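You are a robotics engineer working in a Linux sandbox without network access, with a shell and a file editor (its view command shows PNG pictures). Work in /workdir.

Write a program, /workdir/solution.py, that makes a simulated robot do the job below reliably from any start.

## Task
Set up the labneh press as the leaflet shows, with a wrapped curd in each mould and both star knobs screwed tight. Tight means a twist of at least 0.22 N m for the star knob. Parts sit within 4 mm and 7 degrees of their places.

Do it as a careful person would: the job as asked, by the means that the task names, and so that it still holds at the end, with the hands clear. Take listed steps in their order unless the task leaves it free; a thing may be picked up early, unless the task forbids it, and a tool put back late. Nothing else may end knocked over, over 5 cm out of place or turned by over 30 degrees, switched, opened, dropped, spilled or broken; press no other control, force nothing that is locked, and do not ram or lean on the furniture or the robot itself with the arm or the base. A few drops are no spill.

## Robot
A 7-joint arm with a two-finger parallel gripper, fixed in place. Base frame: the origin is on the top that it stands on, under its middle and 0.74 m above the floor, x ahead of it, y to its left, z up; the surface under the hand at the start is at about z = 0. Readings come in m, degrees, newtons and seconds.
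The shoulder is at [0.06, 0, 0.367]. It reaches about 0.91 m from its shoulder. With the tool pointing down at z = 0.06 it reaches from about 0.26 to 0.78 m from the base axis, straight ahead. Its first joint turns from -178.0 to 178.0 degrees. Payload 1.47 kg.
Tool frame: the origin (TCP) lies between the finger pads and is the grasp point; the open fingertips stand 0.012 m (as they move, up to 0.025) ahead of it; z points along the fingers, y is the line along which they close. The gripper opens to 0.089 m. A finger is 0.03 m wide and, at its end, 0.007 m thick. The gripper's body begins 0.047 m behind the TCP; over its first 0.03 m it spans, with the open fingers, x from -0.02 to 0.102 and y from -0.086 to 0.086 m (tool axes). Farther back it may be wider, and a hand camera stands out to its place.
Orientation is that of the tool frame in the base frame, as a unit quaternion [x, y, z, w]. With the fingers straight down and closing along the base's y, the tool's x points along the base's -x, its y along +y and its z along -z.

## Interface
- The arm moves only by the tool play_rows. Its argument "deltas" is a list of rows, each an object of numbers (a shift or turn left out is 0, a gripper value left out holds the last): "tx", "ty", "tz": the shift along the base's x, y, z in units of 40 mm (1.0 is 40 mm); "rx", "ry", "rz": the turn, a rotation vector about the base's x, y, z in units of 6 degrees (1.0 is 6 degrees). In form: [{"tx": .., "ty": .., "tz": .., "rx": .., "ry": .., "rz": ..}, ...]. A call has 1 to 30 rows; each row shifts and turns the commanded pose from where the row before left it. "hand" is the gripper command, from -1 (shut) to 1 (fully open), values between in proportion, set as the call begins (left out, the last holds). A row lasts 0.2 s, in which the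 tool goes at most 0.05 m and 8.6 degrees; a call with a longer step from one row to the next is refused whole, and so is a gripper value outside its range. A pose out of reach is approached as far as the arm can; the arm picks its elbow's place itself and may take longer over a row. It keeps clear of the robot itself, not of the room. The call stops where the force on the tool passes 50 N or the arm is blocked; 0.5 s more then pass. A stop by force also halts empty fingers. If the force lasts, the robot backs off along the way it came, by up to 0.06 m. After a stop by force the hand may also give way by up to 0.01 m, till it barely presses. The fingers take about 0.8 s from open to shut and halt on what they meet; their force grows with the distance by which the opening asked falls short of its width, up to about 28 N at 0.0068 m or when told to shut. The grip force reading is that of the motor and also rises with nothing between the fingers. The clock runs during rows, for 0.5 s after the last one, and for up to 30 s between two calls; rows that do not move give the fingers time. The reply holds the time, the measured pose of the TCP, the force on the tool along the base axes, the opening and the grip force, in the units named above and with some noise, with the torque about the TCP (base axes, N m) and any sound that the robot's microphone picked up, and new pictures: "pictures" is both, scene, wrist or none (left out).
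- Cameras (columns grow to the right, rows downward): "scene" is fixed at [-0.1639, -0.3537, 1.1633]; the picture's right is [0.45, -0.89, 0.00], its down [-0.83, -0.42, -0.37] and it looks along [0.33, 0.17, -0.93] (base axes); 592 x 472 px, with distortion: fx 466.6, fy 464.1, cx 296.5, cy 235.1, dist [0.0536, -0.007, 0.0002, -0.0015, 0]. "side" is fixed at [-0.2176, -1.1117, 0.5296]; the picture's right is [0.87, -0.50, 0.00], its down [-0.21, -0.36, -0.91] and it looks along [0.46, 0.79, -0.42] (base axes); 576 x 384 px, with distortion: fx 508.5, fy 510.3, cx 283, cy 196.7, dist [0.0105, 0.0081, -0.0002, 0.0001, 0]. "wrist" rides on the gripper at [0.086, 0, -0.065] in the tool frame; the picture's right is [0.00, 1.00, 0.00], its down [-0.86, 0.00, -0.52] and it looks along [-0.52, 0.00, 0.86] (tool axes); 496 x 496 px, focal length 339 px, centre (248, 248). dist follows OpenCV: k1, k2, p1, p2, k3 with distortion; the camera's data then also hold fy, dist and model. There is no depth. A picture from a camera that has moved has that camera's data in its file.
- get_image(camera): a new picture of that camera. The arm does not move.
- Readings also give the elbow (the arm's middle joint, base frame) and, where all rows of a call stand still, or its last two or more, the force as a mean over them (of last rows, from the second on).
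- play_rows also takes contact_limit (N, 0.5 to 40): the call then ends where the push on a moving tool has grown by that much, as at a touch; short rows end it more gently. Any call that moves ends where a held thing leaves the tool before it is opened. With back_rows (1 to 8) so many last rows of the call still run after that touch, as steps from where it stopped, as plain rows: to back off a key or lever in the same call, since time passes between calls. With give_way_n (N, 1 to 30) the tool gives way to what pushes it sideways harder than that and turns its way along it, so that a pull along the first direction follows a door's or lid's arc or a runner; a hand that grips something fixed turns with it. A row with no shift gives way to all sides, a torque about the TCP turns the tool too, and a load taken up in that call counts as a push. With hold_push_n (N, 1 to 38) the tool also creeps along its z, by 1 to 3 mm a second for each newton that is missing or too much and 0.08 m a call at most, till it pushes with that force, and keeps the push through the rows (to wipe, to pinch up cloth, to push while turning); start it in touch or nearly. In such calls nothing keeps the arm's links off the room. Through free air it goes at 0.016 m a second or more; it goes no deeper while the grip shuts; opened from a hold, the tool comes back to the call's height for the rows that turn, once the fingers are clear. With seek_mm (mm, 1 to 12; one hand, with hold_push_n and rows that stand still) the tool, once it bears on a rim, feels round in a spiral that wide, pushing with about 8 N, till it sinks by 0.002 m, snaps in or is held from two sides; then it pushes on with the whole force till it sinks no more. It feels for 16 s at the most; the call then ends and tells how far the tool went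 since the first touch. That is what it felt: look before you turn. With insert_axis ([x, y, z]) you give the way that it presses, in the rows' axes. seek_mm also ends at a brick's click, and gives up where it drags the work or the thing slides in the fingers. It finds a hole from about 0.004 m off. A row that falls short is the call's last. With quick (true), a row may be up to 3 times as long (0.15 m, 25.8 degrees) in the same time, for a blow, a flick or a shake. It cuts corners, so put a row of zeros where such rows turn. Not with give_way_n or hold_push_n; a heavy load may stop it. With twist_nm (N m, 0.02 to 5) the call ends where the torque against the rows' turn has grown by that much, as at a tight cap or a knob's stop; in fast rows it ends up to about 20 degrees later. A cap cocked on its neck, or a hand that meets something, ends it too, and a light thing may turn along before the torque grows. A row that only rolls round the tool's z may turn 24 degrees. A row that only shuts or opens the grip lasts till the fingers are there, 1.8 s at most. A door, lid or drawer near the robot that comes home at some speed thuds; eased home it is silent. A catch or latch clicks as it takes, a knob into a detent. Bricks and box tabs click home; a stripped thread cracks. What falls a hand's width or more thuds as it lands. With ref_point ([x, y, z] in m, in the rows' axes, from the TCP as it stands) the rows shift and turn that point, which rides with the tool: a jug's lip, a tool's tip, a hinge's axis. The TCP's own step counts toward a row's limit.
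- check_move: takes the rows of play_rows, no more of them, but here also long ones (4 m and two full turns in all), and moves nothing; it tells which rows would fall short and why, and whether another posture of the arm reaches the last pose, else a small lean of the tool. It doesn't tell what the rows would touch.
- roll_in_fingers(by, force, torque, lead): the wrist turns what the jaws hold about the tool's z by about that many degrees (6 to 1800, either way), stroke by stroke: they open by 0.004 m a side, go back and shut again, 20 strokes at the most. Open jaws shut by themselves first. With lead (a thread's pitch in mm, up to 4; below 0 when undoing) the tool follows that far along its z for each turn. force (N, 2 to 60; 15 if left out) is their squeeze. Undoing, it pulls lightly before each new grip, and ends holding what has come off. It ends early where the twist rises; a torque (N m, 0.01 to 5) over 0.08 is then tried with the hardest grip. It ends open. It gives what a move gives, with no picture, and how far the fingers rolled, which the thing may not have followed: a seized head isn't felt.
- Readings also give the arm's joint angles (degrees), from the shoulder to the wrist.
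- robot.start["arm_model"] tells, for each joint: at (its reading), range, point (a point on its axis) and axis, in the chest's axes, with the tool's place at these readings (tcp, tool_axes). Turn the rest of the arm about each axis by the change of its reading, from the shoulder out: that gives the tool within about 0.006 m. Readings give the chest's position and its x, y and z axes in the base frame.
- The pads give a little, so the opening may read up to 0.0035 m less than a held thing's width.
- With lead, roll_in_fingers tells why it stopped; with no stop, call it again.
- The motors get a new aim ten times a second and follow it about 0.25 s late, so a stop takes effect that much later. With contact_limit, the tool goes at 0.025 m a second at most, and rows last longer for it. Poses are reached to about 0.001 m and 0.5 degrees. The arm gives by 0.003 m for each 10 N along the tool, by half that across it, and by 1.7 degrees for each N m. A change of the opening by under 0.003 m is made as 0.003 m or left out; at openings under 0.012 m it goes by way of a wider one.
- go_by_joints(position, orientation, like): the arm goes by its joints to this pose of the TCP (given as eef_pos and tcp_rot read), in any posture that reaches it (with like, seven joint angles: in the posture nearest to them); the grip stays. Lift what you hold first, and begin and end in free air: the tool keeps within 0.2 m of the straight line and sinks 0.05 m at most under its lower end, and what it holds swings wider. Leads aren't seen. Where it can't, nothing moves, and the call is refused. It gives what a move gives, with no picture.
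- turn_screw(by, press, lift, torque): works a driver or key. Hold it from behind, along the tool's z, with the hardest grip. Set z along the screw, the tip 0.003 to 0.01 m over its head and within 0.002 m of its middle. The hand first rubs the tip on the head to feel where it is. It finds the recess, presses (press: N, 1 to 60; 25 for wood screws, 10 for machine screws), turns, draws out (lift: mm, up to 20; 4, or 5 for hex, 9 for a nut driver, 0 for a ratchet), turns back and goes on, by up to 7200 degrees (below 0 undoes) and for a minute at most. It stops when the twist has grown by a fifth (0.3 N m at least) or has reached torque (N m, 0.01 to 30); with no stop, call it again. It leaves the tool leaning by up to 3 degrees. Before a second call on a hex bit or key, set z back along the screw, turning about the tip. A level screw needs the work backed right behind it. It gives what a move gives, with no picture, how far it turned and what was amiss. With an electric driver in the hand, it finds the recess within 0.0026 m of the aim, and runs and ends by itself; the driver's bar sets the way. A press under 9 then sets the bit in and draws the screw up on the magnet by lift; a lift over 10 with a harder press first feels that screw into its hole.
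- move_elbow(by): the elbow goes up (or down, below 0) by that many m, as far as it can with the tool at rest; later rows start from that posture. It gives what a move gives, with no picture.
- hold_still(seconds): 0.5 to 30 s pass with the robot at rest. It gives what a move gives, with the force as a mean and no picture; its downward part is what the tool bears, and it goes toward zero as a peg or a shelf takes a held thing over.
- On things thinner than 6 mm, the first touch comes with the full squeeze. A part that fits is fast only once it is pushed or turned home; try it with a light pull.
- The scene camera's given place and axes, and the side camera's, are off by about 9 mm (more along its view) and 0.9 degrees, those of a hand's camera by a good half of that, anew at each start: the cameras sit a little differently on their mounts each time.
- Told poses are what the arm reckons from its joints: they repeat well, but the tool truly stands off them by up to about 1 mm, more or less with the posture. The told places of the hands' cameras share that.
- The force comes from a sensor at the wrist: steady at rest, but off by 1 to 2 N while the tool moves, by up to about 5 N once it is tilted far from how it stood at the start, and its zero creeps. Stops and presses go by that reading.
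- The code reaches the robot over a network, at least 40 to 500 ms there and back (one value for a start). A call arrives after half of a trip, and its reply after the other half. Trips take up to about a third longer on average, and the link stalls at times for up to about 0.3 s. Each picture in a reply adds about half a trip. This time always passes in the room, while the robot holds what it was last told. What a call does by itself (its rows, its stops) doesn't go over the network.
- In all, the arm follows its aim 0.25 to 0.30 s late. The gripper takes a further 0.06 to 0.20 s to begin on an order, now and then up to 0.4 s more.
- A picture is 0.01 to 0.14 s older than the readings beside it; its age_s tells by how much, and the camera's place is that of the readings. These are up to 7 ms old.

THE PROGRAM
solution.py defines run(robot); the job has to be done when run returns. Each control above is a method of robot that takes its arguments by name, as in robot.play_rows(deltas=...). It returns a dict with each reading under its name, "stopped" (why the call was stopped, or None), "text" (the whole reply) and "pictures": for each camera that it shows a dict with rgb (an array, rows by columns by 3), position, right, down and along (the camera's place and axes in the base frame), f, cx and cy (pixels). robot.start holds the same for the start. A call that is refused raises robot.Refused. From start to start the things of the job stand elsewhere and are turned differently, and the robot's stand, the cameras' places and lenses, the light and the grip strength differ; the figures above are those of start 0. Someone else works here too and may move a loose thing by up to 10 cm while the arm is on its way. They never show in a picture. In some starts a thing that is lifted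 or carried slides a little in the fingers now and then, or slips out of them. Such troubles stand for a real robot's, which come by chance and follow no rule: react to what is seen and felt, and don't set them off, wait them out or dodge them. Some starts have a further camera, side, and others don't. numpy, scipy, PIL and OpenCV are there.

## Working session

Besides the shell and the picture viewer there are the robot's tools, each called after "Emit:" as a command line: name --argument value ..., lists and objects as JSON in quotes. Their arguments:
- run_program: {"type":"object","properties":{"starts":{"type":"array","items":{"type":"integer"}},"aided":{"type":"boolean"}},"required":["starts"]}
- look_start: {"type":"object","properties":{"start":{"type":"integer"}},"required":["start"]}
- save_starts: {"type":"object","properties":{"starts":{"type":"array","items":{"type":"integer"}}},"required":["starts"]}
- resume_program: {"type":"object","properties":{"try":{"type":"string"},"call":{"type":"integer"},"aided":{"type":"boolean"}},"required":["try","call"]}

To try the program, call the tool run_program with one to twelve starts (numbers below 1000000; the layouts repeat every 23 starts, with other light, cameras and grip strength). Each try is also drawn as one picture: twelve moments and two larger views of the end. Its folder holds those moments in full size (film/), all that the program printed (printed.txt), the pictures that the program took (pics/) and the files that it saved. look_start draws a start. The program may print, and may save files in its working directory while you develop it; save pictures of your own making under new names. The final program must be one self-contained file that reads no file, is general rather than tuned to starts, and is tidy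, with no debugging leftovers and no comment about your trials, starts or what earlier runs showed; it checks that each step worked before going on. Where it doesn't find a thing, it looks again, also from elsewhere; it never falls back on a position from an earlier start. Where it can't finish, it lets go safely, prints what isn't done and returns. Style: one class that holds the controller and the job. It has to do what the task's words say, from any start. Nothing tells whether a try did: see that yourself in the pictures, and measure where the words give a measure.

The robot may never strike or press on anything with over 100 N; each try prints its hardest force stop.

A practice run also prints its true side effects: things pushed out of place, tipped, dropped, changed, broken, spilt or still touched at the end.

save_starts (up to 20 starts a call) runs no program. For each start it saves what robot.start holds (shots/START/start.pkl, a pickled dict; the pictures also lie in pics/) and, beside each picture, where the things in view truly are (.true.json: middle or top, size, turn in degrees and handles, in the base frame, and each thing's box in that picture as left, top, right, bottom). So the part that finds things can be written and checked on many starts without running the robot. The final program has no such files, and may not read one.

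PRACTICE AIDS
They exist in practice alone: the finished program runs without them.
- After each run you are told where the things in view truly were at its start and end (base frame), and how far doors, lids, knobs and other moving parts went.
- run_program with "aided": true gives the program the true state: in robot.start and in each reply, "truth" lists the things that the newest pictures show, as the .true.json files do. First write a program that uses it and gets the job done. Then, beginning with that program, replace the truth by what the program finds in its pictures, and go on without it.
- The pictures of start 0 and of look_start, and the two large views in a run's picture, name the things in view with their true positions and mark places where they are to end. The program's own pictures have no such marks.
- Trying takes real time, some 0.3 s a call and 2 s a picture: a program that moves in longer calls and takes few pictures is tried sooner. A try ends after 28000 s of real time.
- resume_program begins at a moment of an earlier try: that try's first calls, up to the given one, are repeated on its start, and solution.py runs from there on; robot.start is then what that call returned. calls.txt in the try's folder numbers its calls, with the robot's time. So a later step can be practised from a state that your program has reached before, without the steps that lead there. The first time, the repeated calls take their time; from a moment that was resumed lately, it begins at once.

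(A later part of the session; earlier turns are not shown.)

```bash
cd /workdir && cat p1_geo.py p2_see.py
```

```text
"""Sets up the labneh press in the leaflet's order: tray, moulds, curds, plungers, bar, collars, star knobs.

Things are found in the wrist camera's pictures by colour and measured by fitting their known
outlines to the edges there. Poses are 4 x 4 matrices in the base frame, in metres and degrees;
a thing's own frame has its origin in the middle of its underside.
"""
from contextlib import suppress
from functools import lru_cache
from itertools import cycle, islice, product
from types import SimpleNamespace

import cv2
import numpy as np
from scipy.ndimage import map_coordinates
from scipy.spatial import ConvexHull
from scipy.spatial.transform import Rotation


def frame(place=(0, 0, 0), turn=(0, 0, 0)):
    """The pose with this origin and this rotation vector."""
    pose = np.eye(4)
    pose[:3, :3] = Rotation.from_rotvec(np.array(turn, float), degrees=True).as_matrix()
    pose[:3, 3] = place
    return pose


def shifted(pose, shift):
    return frame(shift) @ pose


def apply(pose, points):
    return np.asarray(points) @ pose[:3, :3].T + pose[:3, 3]


def turn_between(first, second):
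    return Rotation.from_matrix(second[:3, :3] @ first[:3, :3].T).as_rotvec(degrees=True)


def distance(first, second):
    return np.linalg.norm(first[:3, 3] - second[:3, 3])


def yaw_of(pose):
    return np.degrees(np.arctan2(pose[1, 0] - pose[0, 1], pose[0, 0] + pose[1, 1]))


def tilt_of(pose):
    return np.degrees(np.arccos(np.clip(pose[2, 2], -1, 1)))


def wrap(angle, period=360):
    return (angle + period / 2) % period - period / 2


def ring(radius, z, x=0.0, y=0.0, count=40):
    angles = np.arange(count) * 2 * np.pi / count
    return np.c_[x + radius * np.cos(angles), y + radius * np.sin(angles), np.full(count, z)]


def oblong(length, width, z, corner=0.0003):
    points = ring(corner, z, count=16) @ frame(turn=(0, 0, 11.25))[:3, :3].T
    points[:, :2] += np.sign(points[:, :2]) * [length / 2 - corner, width / 2 - corner]
    return points


def block(xs, ys, zs):
    return np.array(list(product(xs, ys, zs)), float)


def solid(*layers):
    """The convex body round these points: its corners and its faces (normal, offset)."""
    corners = np.concatenate(layers)
    faces = ConvexHull(corners).equations
    return SimpleNamespace(corners=corners, faces=faces[np.unique(faces.round(5), axis=0, return_index=True)[1]])


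def rounded(radius, low, high, bevel, x=0.0, y=0.0, count=40):
    """A cylinder with bevelled edges."""
    layers = ((radius - bevel, low), (radius, low + bevel), (radius, high - bevel), (radius - bevel, high))
    return solid(*(ring(r, z, x, y, count) for r, z in layers))


def skin(body, step):
    """Points about a step apart all over a convex body."""
    low, high = body.corners.min(0), body.corners.max(0)
    points = block(*(np.linspace(a, b, int((b - a) / step) + 2) for a, b in zip(low, high)))
    for _ in range(3):
        beyond = points @ body.faces[:, :3].T + body.faces[:, 3]
        depth = beyond.max(1)
        points = points - body.faces[beyond.argmax(1), :3] * np.maximum(depth, 0)[:, None]
    return points[depth > -0.5 * step]


def shape(colours, solids, rims=(), period=None, hollow=False, rests=(), reversible=False):
    """A kind of thing.

    Rims are sharp edges seen from above; period is the turn that leaves it the same; rests are
    the tilts at which it may lie after a fall; a reversible one may stand on either end.
    """
    corners = np.concatenate([body.corners for body in solids])
    return SimpleNamespace(colours=colours, solids=solids, rims=rims, period=period, hollow=hollow, corners=corners,
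                           rests=rests, reversible=reversible,
                           height=corners[:, 2].max(), radius=np.hypot(*corners[:, :2].T).max(),
                           skin=np.concatenate([skin(body, 0.008 + np.ptp(corners) / 50) for body in solids]))


HIDDEN, WOOD, DARK, LIGHT, TAN, RED = range(6)

SLAB_TOP = 0.024
ROD_X, ROD_TOP = 0.1, 0.145
SEAT_X, TRAY_WALL_Y, FLOOR = 0.038, 0.0415, 0.004
BAR_Z, COLLAR_Z, KNOB_Z, KNOB_ON_Z = 0.106, 0.124, 0.134, 0.142

SHAPES = {
    "base": shape((LIGHT,), [
        solid(oblong(0.247, 0.127, 0, 0.002), oblong(0.25, 0.13, 0.0015, 0.003),
              oblong(0.25, 0.13, SLAB_TOP - 0.0015, 0.003), oblong(0.247, 0.127, SLAB_TOP, 0.002)),
        *(rounded(0.004, SLAB_TOP, ROD_TOP, 0.001, x, count=16) for x in (-ROD_X, ROD_X))], period=180),
    "tray": shape((LIGHT, DARK), [solid(oblong(0.156, 0.081, 0, 0.008), oblong(0.16, 0.085, 0.003, 0.01),
                                        oblong(0.16, 0.085, 0.02, 0.01))],
                  [oblong(0.1568, 0.0818, 0.0206, 0.0085),
                   *(ring(radius, 0.01, x) for radius in (0.0308, 0.034) for x in (-SEAT_X, SEAT_X))],
                  period=180, hollow=True),
    "mould": shape((LIGHT, DARK), [rounded(0.029, 0, 0.056, 0.0002)], [ring(0.027, 0.056)], hollow=True,
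                   rests=(90, 180)),
    "curd": shape((LIGHT,), [rounded(0.0242, 0, 0.04, 0.0025)], rests=(90,), reversible=True),
    "plunger": shape((TAN,), [rounded(0.025, 0, 0.008, 0.0007), rounded(0.01, 0.0075, 0.034, 0.0006, count=24)],
                     rests=(120, 180)),
    "bar": shape((TAN,), [solid(block((-0.12, 0.12), (-0.015, 0.015), (0, 0.018)))],
                 [ring(0.0047, 0.018, x, count=20) for x in (-ROD_X, ROD_X)], period=180, reversible=True),
    "collar": shape((RED,), [rounded(0.011, 0, 0.01, 0.0003)], [ring(0.0045, 0.01, count=24)],
                    rests=(90,), reversible=True),
    "knob": shape((DARK,), [rounded(0.0162, 0.0095, 0.022, 0.0002), rounded(0.009, 0, 0.01, 0.0002, count=16),
                            *(rounded(0.0055, 0.0095, 0.021, 0.0008, x, y, 16) for x, y, _ in ring(0.014, 0, count=6))],
                  [ring(0.0064, 0.022, count=24), ring(0.0041, 0.022, count=24)], period=60, rests=(45, 90, 180)),
    "slate": shape((DARK,), [solid(oblong(0.15, 0.085, 0, 0.002), oblong(0.15, 0.085, 0.008, 0.002))], period=180),
    "leaflet": shape((LIGHT, DARK), [solid(block((-0.21, 0.21), (-0.0965, 0.0965), (0,)),
                                           block((-0.21, 0.21), (0.05,), (0.265,)))], period=360),
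}
COUNTS = dict(base=1, leaflet=1, tray=1, bar=1, slate=1, mould=2, curd=2, plunger=2, collar=2, knob=2)

STAND = [solid(block((-0.13, 0.14), (-0.125, 0.225), (0.068, 0.1))), rounded(0.105, 0, 0.07, 0.001, count=16),
         rounded(0.06, 0.1, 0.43, 0.001, 0.06, count=16)]
CAMERA = frame((0.086, 0, -0.0645), (0, -31.1, 0)) @ frame(turn=(0, 0, 90))
DOWN = frame(turn=(180, 0, 0))
OPEN = 0.089


def tip_lead(gap):
    """How far the fingertips, which swing on links, stand ahead of the TCP at this opening."""
    return np.sqrt(0.055 ** 2 - (gap / 2 - 0.009) ** 2) - 0.0295


@lru_cache(maxsize=None)
def hand_model(gap_mm):
    """The fingers as bodies, and points all over the hand with the room each needs, in the tool frame."""
    half, tip = gap_mm / 2000, tip_lead(gap_mm / 1000)
    width = (-0.015, 0.015)
    pieces = [block(width, (half, half + 0.0072), (tip - 0.018, tip)),
              block(width, (half, half + 0.011), (tip - 0.04, tip - 0.018)),
              np.r_[block((-0.017, 0.017), (half, half + 0.016), (tip - 0.04, tip - 0.052)),
                    block((-0.018, 0.018), (half / 2, 0.06 + 0.58 * half), (-0.06, -0.1))]]
    fingers = [solid(piece * [1, side, 1]) for piece in pieces for side in (1, -1)]
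    parts = [(skin(finger, 0.007), 0.0) for finger in fingers]
    parts += [(skin(solid(block((-0.02, 0.102), (-0.024, 0.024), (-0.047, -0.095))), 0.011), 0.004),
              (skin(rounded(0.043, -0.29, -0.077, 0.001, count=12), 0.016), 0.008)]
    return SimpleNamespace(fingers=fingers, points=np.concatenate([points for points, _ in parts]),
                           room=np.concatenate([np.full(len(points), room) for points, room in parts]))


SHOULDER = np.array([0.06, 0, 0.367])
ROOM = 0.015
SHORT = "the arm fell short"


def from_polar(key):
    """The tool's pose for: radius and bearing from the first joint, height, spin, sideways and inward lean."""
    radius, bearing, z, spin, side, inward = key
    return (frame((SHOULDER[0], 0, 0), (0, 0, bearing)) @ frame((radius, 0, z), (side, inward, 0))
            @ frame(turn=(0, 0, spin)) @ DOWN)


def to_polar(pose):
    x, y, z = pose[:3, 3]
    bearing = np.degrees(np.arctan2(y, x - SHOULDER[0]))
    local = frame(turn=(0, 0, -bearing)) @ pose @ DOWN
    hinge = np.cross((0, 0, 1), local[:3, 2])
    lean = hinge * tilt_of(local) / (np.linalg.norm(hinge) + 1e-12)
    return np.array([np.hypot(x - SHOULDER[0], y), bearing, z, yaw_of(frame(turn=-lean) @ local), *lean[:2]])


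def line(start, end, step, turn_step=6.0):
    """Poses along the straight way from one pose to another, without the first."""
    turn = turn_between(start, end)
    count = int(max(distance(start, end) / step, np.linalg.norm(turn) / turn_step)) + 1
    return [frame(start[:3, 3] + (end - start)[:3, 3] * share, turn * share) @ shifted(start, -start[:3, 3])
            for share in np.arange(1, count + 1) / count]


def arc(first, second, step=0.035, turn_step=7.0):
    """Poses along the way round the first joint from one polar key to another, without the first."""
    change = second - first
    length = np.linalg.norm([change[0], change[2], np.radians(change[1]) * max(first[0], second[0])])
    turn = max(abs(change[1] + change[3]), abs(change[1]), abs(change[3])) + np.hypot(*change[4:])
    count = int(max(length / step, turn / turn_step)) + 1
    return [from_polar(first + change * share) for share in np.arange(1, count + 1) / count]


def wrist_of(tool):
    """Where the sixth joint lies, offset from the tool's axis toward the shoulder."""
    place = apply(tool, (0, 0, -0.247))
    inward = SHOULDER - place
    inward -= tool[:3, 2] * (inward @ tool[:3, 2])
    return place + 0.076 * inward / np.linalg.norm(inward)


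def handling(width, tip, yaws, rise, play, spot=(0, 0), drop=0.0, spare=0.02, waist=None):
    """How a kind of part is handled.

    It is taken where it is width wide, by fingers that come with room to spare, at one of these yaws,
    with their tips this high on it and at this spot from its middle. It clears its seat when it is
    rise above it, counts as seated within play of it, and is let go drop above it. When it has
    fallen over it is taken by its waist, given as a height and a width.
    """
    return SimpleNamespace(width=width, tip=tip, yaws=yaws, rise=rise, play=play, spot=spot, drop=drop,
                           spare=spare, waist=waist)


ALL_ROUND = range(0, 360, 15)
PARTS = {
    "tray": handling(0.003, 0.0105, (0, 180), 0.012, 0.0025, spot=(0, TRAY_WALL_Y), spare=0.013),
    "mould": handling(0.058, 0.03, ALL_ROUND, 0.018, 0.0035, waist=(0.028, 0.058)),
    "curd": handling(0.0485, 0.024, ALL_ROUND, 0.052, 0.004, drop=0.033, waist=(0.02, 0.0485)),
    "plunger": handling(0.02, 0.016, ALL_ROUND, 0.012, 0.004, waist=(0.004, 0.05)),
    "bar": handling(0.03, 0.003, (0, 180), ROD_TOP - BAR_Z, 0.004, spot=(0.02, 0)),
    "collar": handling(0.022, 0.002, ALL_ROUND, ROD_TOP - COLLAR_Z, 0.003, waist=(0.005, 0.022)),
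    "knob": handling(0.0355, 0.006, range(0, 360, 60), ROD_TOP - KNOB_ON_Z, 0.0015, waist=(0.015, 0.037)),
}
LEAN_RANGE = (-30, 60)
CURD_GRIP = 1.8
PITCH = 0.00125
TWIST = 0.34

SURVEY = ([(0.485, bearing, 0.4, 0, 0, -36) for bearing in (80, 35, -10, -55, -100)]
          + [(0.33, bearing, 0.33, 0, 0, -10) for bearing in (-90, -35, 10, 60)])
ELBOW_UP = (0, -38, 0, 158, 0, 60, 0)
WRIST_OVER = (90, -32, -70, 136, 145, -62, -137)
FLIP_OVER = (15, -30, -15, 145, 105, 25, -95)
FLIP_BACK = (15, -30, -15, 145, 75, -25, -65)


def new_thing(kind, pose):
    return SimpleNamespace(kind=kind, form=SHAPES[kind], pose=pose, quality=1.0, placed=False, unsure=False,
                           troubles=0, cramped=0, seat=None)


class Trouble(Exception):
    """A step did not go as it should, and is worth another try."""


class Failure(Exception):
    """The job cannot be finished."""


class LabnehPress:
    """The controller and the job."""

    def __init__(self, robot):
        self.robot = robot
        self.arm = SimpleNamespace(**{name: np.array(value) for name, value in robot.start["arm_model"].items()})
        self.mount = CAMERA.copy()
        self.wood_tone = self.usual_wood = np.array([0.27, 0.24, 4.5])
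        self.things, self.room, self.held = [], [], None
        self.read(robot.start)

    # ------------------------------------------------------------------ pictures

    def digest(self, picture, place, gap):
        """A wrist picture with the tool's pose, its edges and a colour class for each pixel."""
        tool = np.eye(4)
        axes = Rotation.from_matrix(np.c_[picture["right"], picture["down"], picture["along"]]).as_matrix()
        tool[:3, :3], tool[:3, 3] = axes @ CAMERA[:3, :3].T, place
        image = cv2.GaussianBlur(picture["rgb"].astype(np.float32), (0, 0), 0.7)
        gain = float(np.exp(np.clip(4.5 - self.usual_wood[2], 0, 0.8)))
        view = SimpleNamespace(tool=tool, gap=gap, image=image * gain, focal=picture["f"],
                               centre=np.array([picture["cx"], picture["cy"]]) - 0.5)
        logs = np.log(cv2.GaussianBlur(image, (0, 0), 0.7) + 4)
        view.tone = np.dstack([logs[..., 0] - logs[..., 1], logs[..., 1] - logs[..., 2], logs.mean(2)])
        across, down = (cv2.Sobel(view.image, cv2.CV_32F, dx, 1 - dx) / 8 for dx in (1, 0))
        tensor = np.dstack([(across * across).sum(2), (across * down).sum(2), (down * down).sum(2)])
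        view.tensor = cv2.GaussianBlur(tensor, (0, 0), 1.0)
        self.classify(view)
        return view

    def classify(self, view):
        """Gives each pixel a colour class, by how it differs from the table's wood in that view."""
        red, yellow, _ = np.moveaxis(view.tone - self.usual_wood, 2, 0)
        brown = (red > -0.13) & (red < 0.23) & (yellow > -0.2) & (yellow - red < 0.09)
        if brown.mean() > 0.04:
            self.wood_tone = np.median(view.tone[brown], axis=0)
        red, yellow, light = np.moveaxis(view.tone - self.wood_tone, 2, 0)
        classes = np.select([red - yellow > 0.2, (yellow - red > 0.11) & (yellow > 0), red > -0.14, light > 0.28],
                            [RED, TAN, WOOD, LIGHT], DARK).astype(np.uint8)
        fingers = [apply(view.tool, finger.corners) for finger in hand_model(round(view.gap * 1000)).fingers]
        view.aloft = self.hide(classes, view, fingers)
        view.aground = self.hide(view.aloft, view, [STAND[0].corners])

    def learn_wood(self, views):
        """Takes the wood's colour in the room's light from the table before the robot."""
        tones = []
        for view in views:
            table = np.zeros_like(view.aground)
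            self.paint(table, view, block((0.2, 0.5), (-0.4, 0.3), (0,)))
            tones.append(view.tone[(table > 0) & (view.aground != HIDDEN)])
        self.usual_wood = np.median(np.concatenate(tones), axis=0)
< truncated lines 316-395 >
..."""Of the poses on a grid of steps round this one, the one that lies best on edges, and how well."""
        steps = np.array(list(product(*ranges)), float)
        pivot = apply(pose, (0, 0, thing.form.height / 2))
        turns = Rotation.from_rotvec(steps[:, 3:] @ axes.T, degrees=True).as_matrix()
        scores, count = np.zeros(len(steps)), 1
        for view in views:
            points, normals, _ = self.outline(thing, pose, view, others)
            if len(points) < 10:
                continue
            every = len(points) // 150 + 1
            arms, (nx, ny) = apply(pose, points[::every]) - pivot, normals[::every].T
            moved = arms @ turns.transpose(0, 2, 1) + (pivot + steps[:, :3] @ axes.T)[:, None]
            pixels = np.clip(self.project(view, moved), -9, 9999).astype(np.float32)
            tensor = cv2.remap(view.tensor, pixels[..., 0], pixels[..., 1], cv2.INTER_LINEAR)
            strength = np.sqrt((tensor * np.c_[nx * nx, 2 * nx * ny, ny * ny]).sum(2).clip(0))
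            scores += (strength / (strength + 10)).sum(1)
            count += len(arms)
        size = (abs(steps) / (abs(steps).max(0) + 1e-9)).max(1)
        best = np.argmax(scores * (1 - 0.04 * size) - 1e-6 * size)
        return self.nudged(pose, pivot, axes, steps[best]), scores[best] / count

    @staticmethod
    def find_edges(view, pixels, normals, reach):
        """How far along each normal the nearest clear edge lies, and whether there is one."""
        offsets = np.arange(-reach - 1, reach + 1.01, 0.5)
        lines = pixels[:, None] + offsets[:, None] * normals[:, None]
        colours = np.dstack([map_coordinates(view.image[..., k], [lines[..., 1], lines[..., 0]], order=1,
                                             mode="nearest") for k in range(3)])
        slope = np.linalg.norm(colours[:, 2:] - colours[:, :-2], axis=2)
        before, at, after = slope[:, :-2], slope[:, 1:-1], slope[:, 2:]
        offsets = offsets[2:-2]
        merit = np.where((at >= before) & (at > after) & (at > 6), at / (1 + (offsets / reach) ** 2), 0)
        best = np.arange(len(pixels)), merit.argmax(1)
        bend = np.minimum(before[best] - 2 * at[best] + after[best], -1e-6)
        return offsets[best[1]] + 0.25 * (before[best] - after[best]) / bend, merit[best] > 0

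    def fit(self, thing, pose, views, spread, axes=np.eye(3), others=(), reaches=(4, 3, 2, 2), calibrate=False):
        """Draws a thing's outline onto the edges. Returns the pose and the share of the outline that lies on one.

        spread says how far the pose may be off, along and about the axes. With calibrate, the
        camera's place on the hand is fitted as well.
        """
        spread = np.r_[spread, np.array([0.006] * 3 + [0.8] * 3) * calibrate] + 1e-8
        total, support = np.zeros(12), 0.0
        for reach in reaches:
            pivot = apply(pose, (0, 0, thing.form.height / 2))
            slopes, errors, count = [], [], 0
            for view in views:
                points, normals, _ = self.outline(thing, pose, view, others)
                if len(points) < 10:
                    continue
                count += len(points)
                world, camera = apply(pose, points), view.tool @ self.mount
                offsets, found = self.find_edges(view, self.project(view, world), normals, reach)
                local = (world - camera[:3, 3]) @ camera[:3, :3]
                pull = np.c_[normals, -(normals * local[:, :2]).sum(1) / local[:, 2]] * view.focal / local[:, 2:]
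                push = pull @ camera[:3, :3].T
                slopes.append(np.c_[push @ axes, np.radians(np.cross(world - pivot, push) @ axes),
                                    -pull, -np.radians(np.cross(local, pull))][found])
                errors.append(offsets[found])
            if sum(map(len, errors)) < 10:
                return pose, 0.0
            slopes, errors = np.concatenate(slopes) * spread, np.concatenate(errors)
            step = np.zeros(12)
            for scale in (reach, reach / 2, reach / 4, reach / 4):
                weighted = slopes.T * 0.3 / (1 + ((errors - slopes @ step) / scale) ** 2)
                step = np.linalg.solve(weighted @ slopes + np.eye(12), weighted @ errors - total)
            support = np.sum(abs(errors - slopes @ step) < 1.0) / count
            total += step
            step = step * spread
            pose = self.nudged(pose, pivot, axes, step[:6])
            self.mount = self.mount @ frame(step[6:9], step[9:])
        return pose, support

    def colour_match(self, thing, pose, views, others=()):
        """The share of the thing's silhouette that has its colour, and how much of that colour lies round it."""
        form, inside, around = thing.form, [], []
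        for view in views:
            classes = self.classes_for(view, pose[2, 3])
            mask, hidden = np.zeros_like(classes), (classes == HIDDEN).astype(np.uint8)
            for body in form.solids:
                self.paint(mask, view, apply(pose, body.corners))
            for other in others:
                if other.pose[2, 3] > pose[2, 3] + 0.001:
                    for body in other.form.solids:
                        self.paint(hidden, view, apply(other.pose, body.corners))
            band = cv2.dilate(mask, np.ones((11, 11), np.uint8)) - cv2.dilate(mask, np.ones((5, 5), np.uint8))
            for pixels, region in ((inside, mask), (around, band)):
                pixels.append(np.isin(classes[(region > 0) & (hidden == 0)], form.colours))
        return tuple(np.concatenate(pixels).sum() / (sum(map(len, pixels)) + 1) for pixels in (inside, around))

    # ------------------------------------------------------------------ finding things

    def top_map(self, views, z, cell, middle, span):
        """For each cell of a level grid, how many views see each colour class there."""
        ticks = np.arange(-span, span, cell)
        xs, ys = np.meshgrid(middle[0] + ticks, middle[1] + ticks)
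        grid = np.dstack([xs, ys, np.full_like(xs, z)])
        votes = np.zeros((*xs.shape, 6), np.float32)
        for view in views:
            votes += np.eye(6, dtype=np.float32)[self.classes_at(view, grid, z)]
        votes[..., HIDDEN] = 0
        return grid, votes / np.maximum(votes.sum(2, keepdims=True), 1)

    def find_table(self, views):
        """The corners of the wooden top."""
        grid, votes = self.top_map(views, 0, 0.005, (0.3, 0), 0.95)
        wood = cv2.morphologyEx((votes[..., WOOD] > 0.3).astype(np.uint8), cv2.MORPH_OPEN, np.ones((5, 5), np.uint8))
        _, labels, stats, _ = cv2.connectedComponentsWithStats(wood)
        points = grid[labels == 1 + stats[1:, cv2.CC_STAT_AREA].argmax()][:, :2].astype(np.float32)
        self.table = cv2.approxPolyDP(cv2.convexHull(points), 0.012, True)[:, 0]

    def inset(self, place):
        """How far a place lies within the table's edge and from the robot's foot."""
        within = cv2.pointPolygonTest(self.table, (float(place[0]), float(place[1])), True)
        return min(within, np.hypot(*place[:2]) - 0.12)

    def blobs(self, kind, views, middle, span):
        """Poses at which a patch of the kind's colour and size stands out from what lies round it."""
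        form = SHAPES[kind]
        body = form.solids[0]
        cell = float(np.clip(form.radius / 14, 0.002, 0.008))
        z = 0 if kind == "leaflet" else body.corners[:, 2].mean()
        grid, votes = self.top_map(views, z, cell, middle, span)
        colour, known = votes[..., list(form.colours)].sum(2), votes.sum(2)
        half, rim = int(form.radius / cell) + 8, 9
        yaws = np.arange(0, 180, 6) if form.radius > 0.05 else [0]
        scores = []
        for yaw in yaws:
            inner = np.zeros((2 * half + 1,) * 2, np.float32)
            corners = apply(frame(turn=(0, 0, yaw)), body.corners)[:, :2] / cell + half
            cv2.fillConvexPoly(inner, cv2.convexHull(corners.round().astype(np.int32)), 1)
            outer = cv2.dilate(inner, cv2.getStructuringElement(cv2.MORPH_ELLIPSE, (rim + 4,) * 2))
            outer -= cv2.dilate(inner, np.ones((3, 3), np.uint8))
            shares = [cv2.filter2D(colour, -1, k) / np.maximum(cv2.filter2D(known, -1, k), 0.6 * k.sum())
                      for k in (inner, outer)]
            scores.append(shares[0] - shares[1])
        score, turn = np.max(scores, axis=0), np.argmax(scores, axis=0)
        peaks = np.argwhere((score > 0.25) & (score >= cv2.dilate(score, np.ones((half,) * 2, np.uint8))))
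        peaks = sorted(map(tuple, peaks), key=lambda peak: -score[peak])
        margin = -0.03 if kind == "leaflet" else 0.005
        return [frame((*grid[peak][:2], 0), (0, 0, yaws[turn[peak]])) for peak in peaks
                if self.inset(grid[peak]) > margin][:8]

    def neighbours(self, thing):
        """The things that may hide part of this one."""
        if self.held:
            self.held.pose = self.tool @ self.held.in_hand
        return [other for other in self.things if other is not thing and other.kind not in ("leaflet", "slate")
                and distance(other.pose, thing.pose) < 0.08 + other.form.radius + thing.form.radius]

    def measure(self, thing, views, slack=0.008):
        """Measures a thing that is near its believed pose. Returns the pose and a quality from 0 to 1."""
        form, pose, others = thing.form, thing.pose, self.neighbours(thing)
        views = [view for view in views if self.outline(thing, pose, view, others)[2] > 0.12]
        if not views:
            return pose, 0.0
        shifts = np.linspace(-slack, slack, 17)
        yaws = np.arange(-4, 4.1, 1) if form.radius > 0.05 else [0]
        starts = [pose @ frame(turn=(0, 0, yaw)) for yaw in (range(-30, 30, 10) if form.period == 60 else [0])]
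        pose = max((self.sweep(thing, start, views, (shifts, shifts, [0], [0], [0], yaws), others=others)
                    for start in starts), key=lambda swept: swept[1])[0]
        return self.rate(thing, pose, views, (0.005, 0.005, 0, 0, 0, 5 * bool(form.period)), others)

    def rate(self, thing, pose, views, spread, others, axes=np.eye(3)):
        """The fitted pose, and a quality from how its outline and colour agree with the views."""
        pose, support = self.fit(thing, pose, views, spread, axes, others)
        inside, around = self.colour_match(thing, pose, views, others)
        on_wood = apply(pose, thing.form.corners)[:, 2].min() < 0.015 and thing.kind != "leaflet"
        return pose, support * inside * (1 - around * on_wood)

    @staticmethod
    def attitudes(thing):
        """The ways in which a thing may be turned when it stands, leans on another or has fallen over."""
        form, yaw = thing.form, yaw_of(thing.pose)
        for tilt in (0, *((7, 14) if form.radius > 0.05 else (14, 28)), *form.rests):
            count = 1 + int(14 * abs(np.sin(np.radians(tilt))) ** 0.5)
            for heading in np.arange(count) * 360 / count:
                for spin in range(0, 60, 15) if form.period == 60 else [yaw - heading]:
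                    yield frame(turn=(0, 0, heading)) @ frame(turn=(0, tilt, 0)) @ frame(turn=(0, 0, spin))

    def measure_askew(self, thing, views):
        """Measures a thing that may lie higher or lower than believed, in any attitude."""
        form, others = thing.form, self.neighbours(thing)
        middle, steps = frame((0, 0, form.height / 2)), np.linspace(-0.012, 0.012, 9)
        place = frame((thing.pose @ middle)[:3, 3])
        swept = sorted((self.sweep(thing, place @ attitude @ np.linalg.inv(middle), views,
                                   (steps, steps, steps, [0], [0], [0]), others=others)
                        for attitude in self.attitudes(thing)), key=lambda result: -result[1])
        spread, rated = (0.004, 0.004, 0.004, 10, 10, 10 * bool(form.period)), []
        for pose, _ in swept[:8]:
            pose = self.fit(thing, pose, views, spread, pose[:3, :3], others, (6, 5, 4))[0]
            pose, quality = self.rate(thing, pose, views, spread, others, pose[:3, :3])
            explained = sum(len(self.outline(thing, pose, view, others)[0]) for view in views)
            rated.append((quality * np.sqrt(explained), pose, quality))
        _, pose, quality = max(rated, key=lambda result: result[0])
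        if form.reversible and tilt_of(pose) > 90:
            pose = self.reverse(pose, form)
        propped = any(self.overlaps(thing, other, 0.003) for other in self.things if other is not thing)
        if tilt_of(pose) < (3.5 if propped else 15):
            pose = frame((pose @ middle)[:3, 3], (0, 0, yaw_of(pose))) @ np.linalg.inv(middle)
        low = apply(pose, form.corners)[:, 2].min()
        return shifted(pose, (0, 0, -low * (low < 0.004 or not propped and low < 0.02))), quality

    @staticmethod
    def reverse(pose, form):
        """The same place, with the thing's other end taken as its top."""
        return pose @ frame((0, 0, form.height)) @ DOWN

    def detect(self, kinds, views, middle=(0.3, 0), span=0.9, slack=0.008):
        """Things of these kinds that the views show standing on the table, the surest first."""
        found = []
        for kind in kinds:
            for pose in self.blobs(kind, views, middle, span):
                if kind == "leaflet" and pose[:2, 1] @ pose[:2, 3] < 0:
                    pose = pose @ frame(turn=(0, 0, 180))
                thing = new_thing(kind, pose)
                if not self.taken(thing):
                    thing.pose, thing.quality = self.measure(thing, views, 0.024 if kind == "leaflet" else slack)
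                    found.append(thing)
        return sorted(found, key=lambda thing: -thing.quality)

    @staticmethod
    def overlaps(first, second, margin=0.0):
        """Whether either thing's middle lies over the other, or with a margin, whether they come that near."""
        def depth(over, under):
            footprint = cv2.convexHull(apply(under.pose, under.form.corners)[:, :2].astype(np.float32))
            inside = cv2.pointPolygonTest(footprint, tuple(map(float, over.pose[:2, 3])), True)
            return inside + (margin and margin + min(over.form.radius, 0.03))
        return max(depth(first, second), depth(second, first)) > 0

    def taken(self, thing):
        """Whether a thing would stand where a known one does."""
        return any(self.overlaps(thing, other) for other in self.things
                   if {thing.kind, other.kind} != {"slate", "curd"})

    def all_of(self, kind):
        return [thing for thing in self.things if thing.kind == kind]

    def take_stock(self, kinds, views, **where):
        """Adds what the views show of these kinds to the known things."""
        for thing in self.detect([kind for kind in kinds if len(self.all_of(kind)) < COUNTS[kind]], views, **where):
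            if thing.quality > 0.2 and len(self.all_of(thing.kind)) < COUNTS[thing.kind] and not self.taken(thing):
                self.things.append(thing)
```

```bash
cd /workdir && sed -n 38,125p p2_see.py
```

```text
            self.paint(table, view, block((0.2, 0.5), (-0.4, 0.3), (0,)))
            tones.append(view.tone[(table > 0) & (view.aground != HIDDEN)])
        self.usual_wood = np.median(np.concatenate(tones), axis=0)
        for view in views:
            self.classify(view)

    def project(self, view, points):
        camera = view.tool @ self.mount
        local = (points - camera[:3, 3]) @ camera[:3, :3]
        return local[..., :2] / np.maximum(local[..., 2:], 0.01) * view.focal + view.centre

    def paint(self, mask, view, corners):
        """Marks the part of the picture that a convex body covers."""
        pixels = np.clip(self.project(view, corners), -5000, 5000).astype(np.int32)
        cv2.fillConvexPoly(mask, cv2.convexHull(pixels), 1)

    def hide(self, classes, view, bodies):
        """The colour classes without what these convex bodies cover."""
        hidden = np.zeros_like(classes)
        for corners in bodies:
            self.paint(hidden, view, corners)
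        return np.where(cv2.dilate(hidden, np.ones((7, 7), np.uint8)) > 0, HIDDEN, classes).astype(np.uint8)

    @staticmethod
    def classes_for(view, z):
        """A view's colour classes for things at this height; low ones may lie behind the robot's stand."""
        return view.aloft if z > 0.05 else view.aground

    def classes_at(self, view, points, z):
        pixels = np.clip(self.project(view, points), -9, 9999).astype(np.float32)
        return cv2.remap(self.classes_for(view, z), pixels[..., 0], pixels[..., 1], cv2.INTER_NEAREST,
                         borderValue=HIDDEN)

    # ------------------------------------------------------------------ outlines

    def outline(self, thing, pose, view, others=()):
        """Visible points of a thing's silhouette and rims, in its own frame, with their normals in the picture."""
        form = thing.form
        eye = (view.tool @ self.mount)[:3, 3]
        loops = [body.corners[cv2.convexHull(self.project(view, apply(pose, body.corners)).astype(np.float32),
                                             returnPoints=False)[:, 0]] for body in form.solids]
        if (eye - apply(pose, (0, 0, form.height))) @ pose[:3, 2] > 0:
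            loops += form.rims
        points, normals, owners = [], [], []
        for index, loop in enumerate(loops):
            loop = np.r_[loop, loop[:1]]
            pixels = self.project(view, apply(pose, loop))
            steps = np.diff(pixels, axis=0)
            run = np.r_[0, np.cumsum(np.linalg.norm(steps, axis=1) + 1e-9)]
            marks = np.linspace(0, run[-1], int(np.clip(run[-1] / 3, 12, 260)), endpoint=False) + 0.01
            legs = np.searchsorted(run, marks).clip(1, len(steps)) - 1
            points.append(np.stack([np.interp(marks, run, loop[:, k]) for k in range(3)], 1))
            normals.append(steps[legs, ::-1] * [1, -1] / np.diff(run)[legs, None])
            owners.append(np.full(len(marks), index))
        points, normals, owners = map(np.concatenate, (points, normals, owners))
        world = apply(pose, points)
        seen = self.classes_at(view, world[None], pose[2, 3])[0] != HIDDEN
        for index, body in enumerate(form.solids):
            seen &= (owners == index) | ~self.blocks(body, form.hollow, pose, world, eye)
        for other in others:
            for body in other.form.solids:
                seen &= ~self.blocks(body, other.form.hollow, other.pose, world, eye)
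        return points[seen], normals[seen], seen.mean()

    @staticmethod
    def blocks(body, hollow, pose, points, eye):
        """Which of the points a convex body hides from the eye. A hollow one is open at the top."""
        back = np.linalg.inv(pose)
        near = apply(back, points) @ body.faces[:, :3].T + body.faces[:, 3] + 0.0002
        far = apply(back, eye) @ body.faces[:, :3].T + body.faces[:, 3]
        crossing = near / np.where(abs(near - far) < 1e-9, 1e-9, near - far)
        enter = np.where(far < near, crossing, 0).max(1).clip(0)
        leave = np.where(far > near, crossing, 1)
        through_top = hollow & (enter == 0) & (body.faces[leave.argmin(1), 2] > 0.6)
        return (enter < leave.min(1).clip(max=1)) & ~through_top

    @staticmethod
    def nudged(pose, pivot, axes, step):
        """The pose shifted and turned about a pivot by a step given along these axes."""
        return frame(pivot + axes @ step[:3], axes @ step[3:]) @ shifted(pose, -pivot)

    def sweep(self, thing, pose, views, ranges, axes=np.eye(3), others=()):
        """Of the poses on a grid of steps round this one, the one that lies best on edges, and how well."""
        steps = np.array(list(product(*ranges)), float)
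        pivot = apply(pose, (0, 0, thing.form.height / 2))
        turns = Rotation.from_rotvec(steps[:, 3:] @ axes.T, degrees=True).as_matrix()
        scores, count = np.zeros(len(steps)), 1
        for view in views:
```

```bash
cd /workdir && cat p3_move.py
```

```text
    # ------------------------------------------------------------------ moving

    def read(self, reply):
        self.reply, self.gap, self.joints = reply, reply["finger_gap"], np.array(reply["joint angles"])
        self.tool = frame(reply["eef_pos"], Rotation.from_quat(reply["tcp_rot"]).as_rotvec(degrees=True))
        return reply

    def play(self, rows, **options):
        try:
            reply = self.read(self.robot.play_rows(deltas=rows, **options))
        except self.robot.Refused as refusal:
            raise Trouble(f"a move was refused: {refusal}") from None
        if self.held and "left the tool" in (reply["stopped"] or ""):
            raise Trouble(f"the {self.held.kind} has slipped from the fingers")
        return reply

    @staticmethod
    def row(shift, turn):
        units = np.r_[np.divide(shift, 0.04), np.divide(turn, 6)]
        return dict(zip(("tx", "ty", "tz", "rx", "ry", "rz"), units.tolist()))

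    def rows(self, poses):
        """The rows that lead from where the tool is through these poses."""
        return [self.row((after - before)[:3, 3], turn_between(before, after))
                for before, after in zip([self.tool, *poses], poses)]

    def follow(self, poses, **options):
        """Goes through the poses and comes to rest. Returns why it was stopped, if it was."""
        for first in range(0, len(poses), 25):
            leg = line(self.tool, poses[first], 0.048, 8.3) + poses[first + 1:first + 25]
            stopped = self.play(self.rows(leg) + [{}] * 3, **options)["stopped"]
            if stopped or distance(self.tool, leg[-1]) > 0.02 or np.linalg.norm(turn_between(self.tool, leg[-1])) > 8:
                return stopped or SHORT
        return None

    def move(self, pose, step=0.02, **options):
        return self.follow(line(self.tool, pose, step), **options)

    def aim(self, pose):
        """Goes to a pose more exactly than one move does."""
        for _ in range(3):
            stopped = self.move(pose)
            if stopped:
                raise Trouble(f"the arm was stopped: {stopped}")
            if np.hypot(*(self.tool - pose)[:2, 3]) < 0.0004:
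                break

    def set_gap(self, gap):
        self.play([{}], hand=float(np.clip(2 * gap / OPEN - 1, -1, 1)))

    def look(self):
        reply = self.play([{}], pictures="wrist")
        return self.digest(reply["pictures"]["wrist"], self.tool[:3, 3], self.gap)

    def clearance(self, tool, gap, load=None, skip=None):
        """The least room between the room's things and the hand at this pose, with its load."""
        hand = hand_model(round(gap * 1000))
        points, needs = [[wrist_of(tool)], apply(tool, hand.points)], [[0.065], hand.room]
        if load:
            points.append(apply(tool @ load.in_hand, load.form.skin))
            needs.append(np.zeros(len(points[-1])))
        points, needs = np.concatenate(points), np.concatenate(needs)
        bodies = [(thing.pose, body) for thing in self.things if thing is not self.held and thing is not skip
                  for body in thing.form.solids] + [(np.eye(4), body) for body in STAND + self.room]
        least = 0.05
        for pose, body in bodies:
            corners = apply(pose, body.corners)
            near = np.maximum(corners.min(0) - points, points - corners.max(0)).max(1) - needs < least
            near[0] &= body is not STAND[-1]  # the arm itself keeps its wrist off its column
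            if near.any():
                beyond = (points[near] - pose[:3, 3]) @ pose[:3, :3] @ body.faces[:, :3].T + body.faces[:, 3]
                least = min(least, (beyond.max(1) - needs[near]).min())
        return least

    @staticmethod
    def lowest(tool, gap, load=None):
        """The height of the lowest point of the hand and its load."""
        hand = hand_model(round(gap * 1000))
        low = (apply(tool, hand.points)[:, 2] - hand.room).min()
        return min(low, apply(tool @ load.in_hand, load.form.corners)[:, 2].min()) if load else low

    def room_at(self, tool):
        """The least room round the hand, as it is now and with what it holds, at this pose."""
        return min(self.clearance(tool, self.gap, self.held), self.lowest(tool, self.gap, self.held))

    def draw_clear(self):
        """Raises the hand till it and its load are clear of everything."""
        poses = [shifted(self.tool, (0, 0, rise)) for rise in np.arange(0.02, 0.11, 0.02)]
        self.move(next((pose for pose in poses if self.room_at(pose) > ROOM), poses[-1]), 0.005, contact_limit=12)

    def route(self, goal, nearest):
        """The lowest clear way to a pose that goes round the first joint no nearer than this, or None."""
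        start, end = to_polar(self.tool), to_polar(goal)
        if not self.wrist_side():
            start[3] = wrap(start[3] + self.joints[6]) - self.joints[6]
        ways = [[start, end]] if distance(self.tool, goal) < 0.06 else []
        for floor in np.arange(0.07, 0.33, 0.035):
            tops = [key + np.eye(6)[2] * max(0.0, floor - self.lowest(from_polar(key), self.gap, self.held))
                    for key in (start, end)]
            inner = [np.r_[np.clip(top[0], nearest, 0.62), top[1:]] for top in tops]
            ways += [[start, *inner, end], [start, tops[0], *inner, tops[1], end]]
        for keys in ways:
            poses = [pose for first, second in zip(keys, keys[1:]) if abs(second - first).max() > 1e-6
                     for pose in arc(first, second)] or [goal]
            steps = (pose for before, after in zip([self.tool, *poses], poses) for pose in line(before, after, 0.02))
            if all(self.room_at(pose) > min(ROOM, 0.12 * distance(pose, self.tool), 0.12 * distance(pose, goal))
                   for pose in steps):
                return poses
        return None

    def reaches(self, poses, further=()):
        """Whether the arm can follow a way and then go straight on through some more poses."""
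        poses = poses[::-(len(poses) // (30 - len(further)) + 1)][::-1] + list(further)
        try:
            return "would fall short" not in self.robot.check_move(deltas=self.rows(poses))
        except self.robot.Refused:
            return False

    def travel(self, goal, further=()):
        """Goes to a pose if there is a clear way and the further poses can be reached from it."""
        close_in = min(to_polar(pose)[0] for pose in (self.tool, goal)) < 0.3
        ways = (self.route(goal, nearest) for nearest in ((0.24, 0.33) if close_in else (0.24,)))
        poses = next((way for way in ways if way and self.reaches(way, further)), None)
        if not poses:
            return False
        behind = [self.tool, *poses]
        stopped = self.follow(poses)
        if stopped == SHORT:
            reached = np.argmin([distance(pose, self.tool) for pose in behind])
            self.follow(behind[reached::-1][:5])
        elif stopped:
            raise Trouble(f"the arm was stopped on its way: {stopped}")
        return not stopped

    def tool_at(self, joints):
        """The tool's pose at these joint angles."""
        arm, pose = self.arm, frame(SHOULDER * [0, 0, 1])
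        for point, axis, change in zip(arm.point, arm.axis, joints - arm.at):
            pose = pose @ frame(point, axis * change) @ frame(-point)
        return pose @ frame(arm.tcp, Rotation.from_matrix(arm.tool_axes.T).as_rotvec(degrees=True))

    def wrist_side(self):
        """0 in the usual posture; 1 or -1 with the wrist turned over, which reaches nearer to the robot."""
        return np.sign(self.joints[4]) * (self.joints[5] < 0 and abs(self.joints[4]) > 90)

    def contorted(self):
        """Whether the elbow or the wrist has swung far out of the arm's plane."""
        return max(abs(self.joints[[2, 4]])) > 50

    def steer(self, joints):
        """Leads the arm by rows toward these joint angles, till its wrist has them."""
        for _ in range(8):
            change = joints - self.joints
            if abs(change[4:6]).max() < 10:
                return
            change *= min(1, 30 / abs(change).max())
            mend = self.tool @ np.linalg.inv(self.tool_at(self.joints))
            poses = [mend @ self.tool_at(self.joints + change * share) for share in np.arange(1, 9) / 8]
            if min(map(self.room_at, poses)) < ROOM or self.follow(poses):
                raise Trouble("the wrist has no room to turn over")

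    def flip_wrist(self, side, gate, end):
        """Takes the sixth joint through zero, on the way by a gate to an end posture."""
        mirror, swing = np.resize((side, 1), 7), np.eye(7)[0] * to_polar(self.tool)[1]
        self.steer(gate * mirror + swing)
        self.steer(np.r_[self.joints[:5], np.sign(end[5]) * 35, self.joints[6]])
        self.steer(end * mirror + swing)

    def raise_elbow(self):
        """Brings the arm into its plane, in steps small enough to foresee its way."""
        joints = ELBOW_UP + np.eye(7)[0] * to_polar(self.tool)[1]
        way = np.linspace(self.joints, joints, 4 * int(abs(joints - self.joints).max() / 50) + 5)[1:]
        tools = [self.tool_at(angles) for angles in way]
        if min(map(self.room_at, tools)) > ROOM:
            for angles, tool in zip(way[3::4], tools[3::4]):
                turn = Rotation.from_matrix(tool[:3, :3]).as_quat()
                with suppress(self.robot.Refused):
                    self.read(self.robot.go_by_joints(position=tool[:3, 3].tolist(), orientation=turn.tolist(),
                                                      like=angles.tolist()))
            self.play([{}] * 2)

    def take_posture(self, side, bearing):
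        """Puts the wrist to this side, high over the table."""
        key = to_polar(self.tool)
        for gate in ((0.27, bearing, 0.27, 0, 0, 0), (0.27, key[1], 0.27, 0, 0, 0),
                     (np.clip(key[0], 0.24, 0.5), key[1], 0.27, *key[3:])):
            if self.travel(from_polar(gate)):
                break
        if self.wrist_side() not in (0, side):
            self.flip_wrist(self.wrist_side(), FLIP_BACK, ELBOW_UP)
        if not self.wrist_side():
            self.raise_elbow()
            if side:
                self.flip_wrist(side, FLIP_OVER, WRIST_OVER)

    def postures_for(self, pose):
        """The wrist's sides with which to try for a pose, the best first; None is the arm as it stands."""
        radius, bearing, z = to_polar(pose)[:3]
        over = [1, -1] if bearing < 0 else [-1, 1]
        if radius < 0.205 and z > 0.14:
            return [None, *over, 0] if self.wrist_side() else [*over, 0]
        sides = [0, *over] if radius < 0.3 else [0]
        stay = self.held or not self.contorted() or distance(self.tool, pose) < 0.06
        return [None, *sides] if stay else sides

    def travel_to_one(self, options, what, skip=0):
        """Goes to the first option that can be reached, in another posture if need be, and returns it.

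        An option has a pose and further poses that have to be reachable from there. So many of
        the postures are skipped at first.
        """
        sides = self.postures_for(options[0].pose) if options else []
        for side in islice(cycle(sides), skip, skip + len(sides)):
            if side is not None:
                self.take_posture(side, to_polar(options[0].pose)[1])
            for option in options:
                if self.travel(option.pose, option.further):
                    return option
        raise Trouble(f"{what} is out of reach")

    @staticmethod
    def best(options, count):
        return sorted(options, key=lambda option: option.cost)[:count]

    @staticmethod
    def strain(tool):
        """How awkward a pose is for the arm."""
        key = to_polar(tool)
        if np.linalg.norm(wrist_of(tool) - SHOULDER) > 0.645 or abs(key[3]) > 160:
            return np.inf
        return abs(key[3]) / 90 + np.hypot(*key[4:]) / 10

    def eye_pose(self, target, reach, spin, inward=0.0):
        """The tool's pose from which the camera looks at a point from this far."""
        pose = from_polar((0, to_polar(frame(target))[1], 0, spin, 0, inward))
        return shifted(pose, target - apply(pose @ self.mount, (0, 0, reach)))
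```

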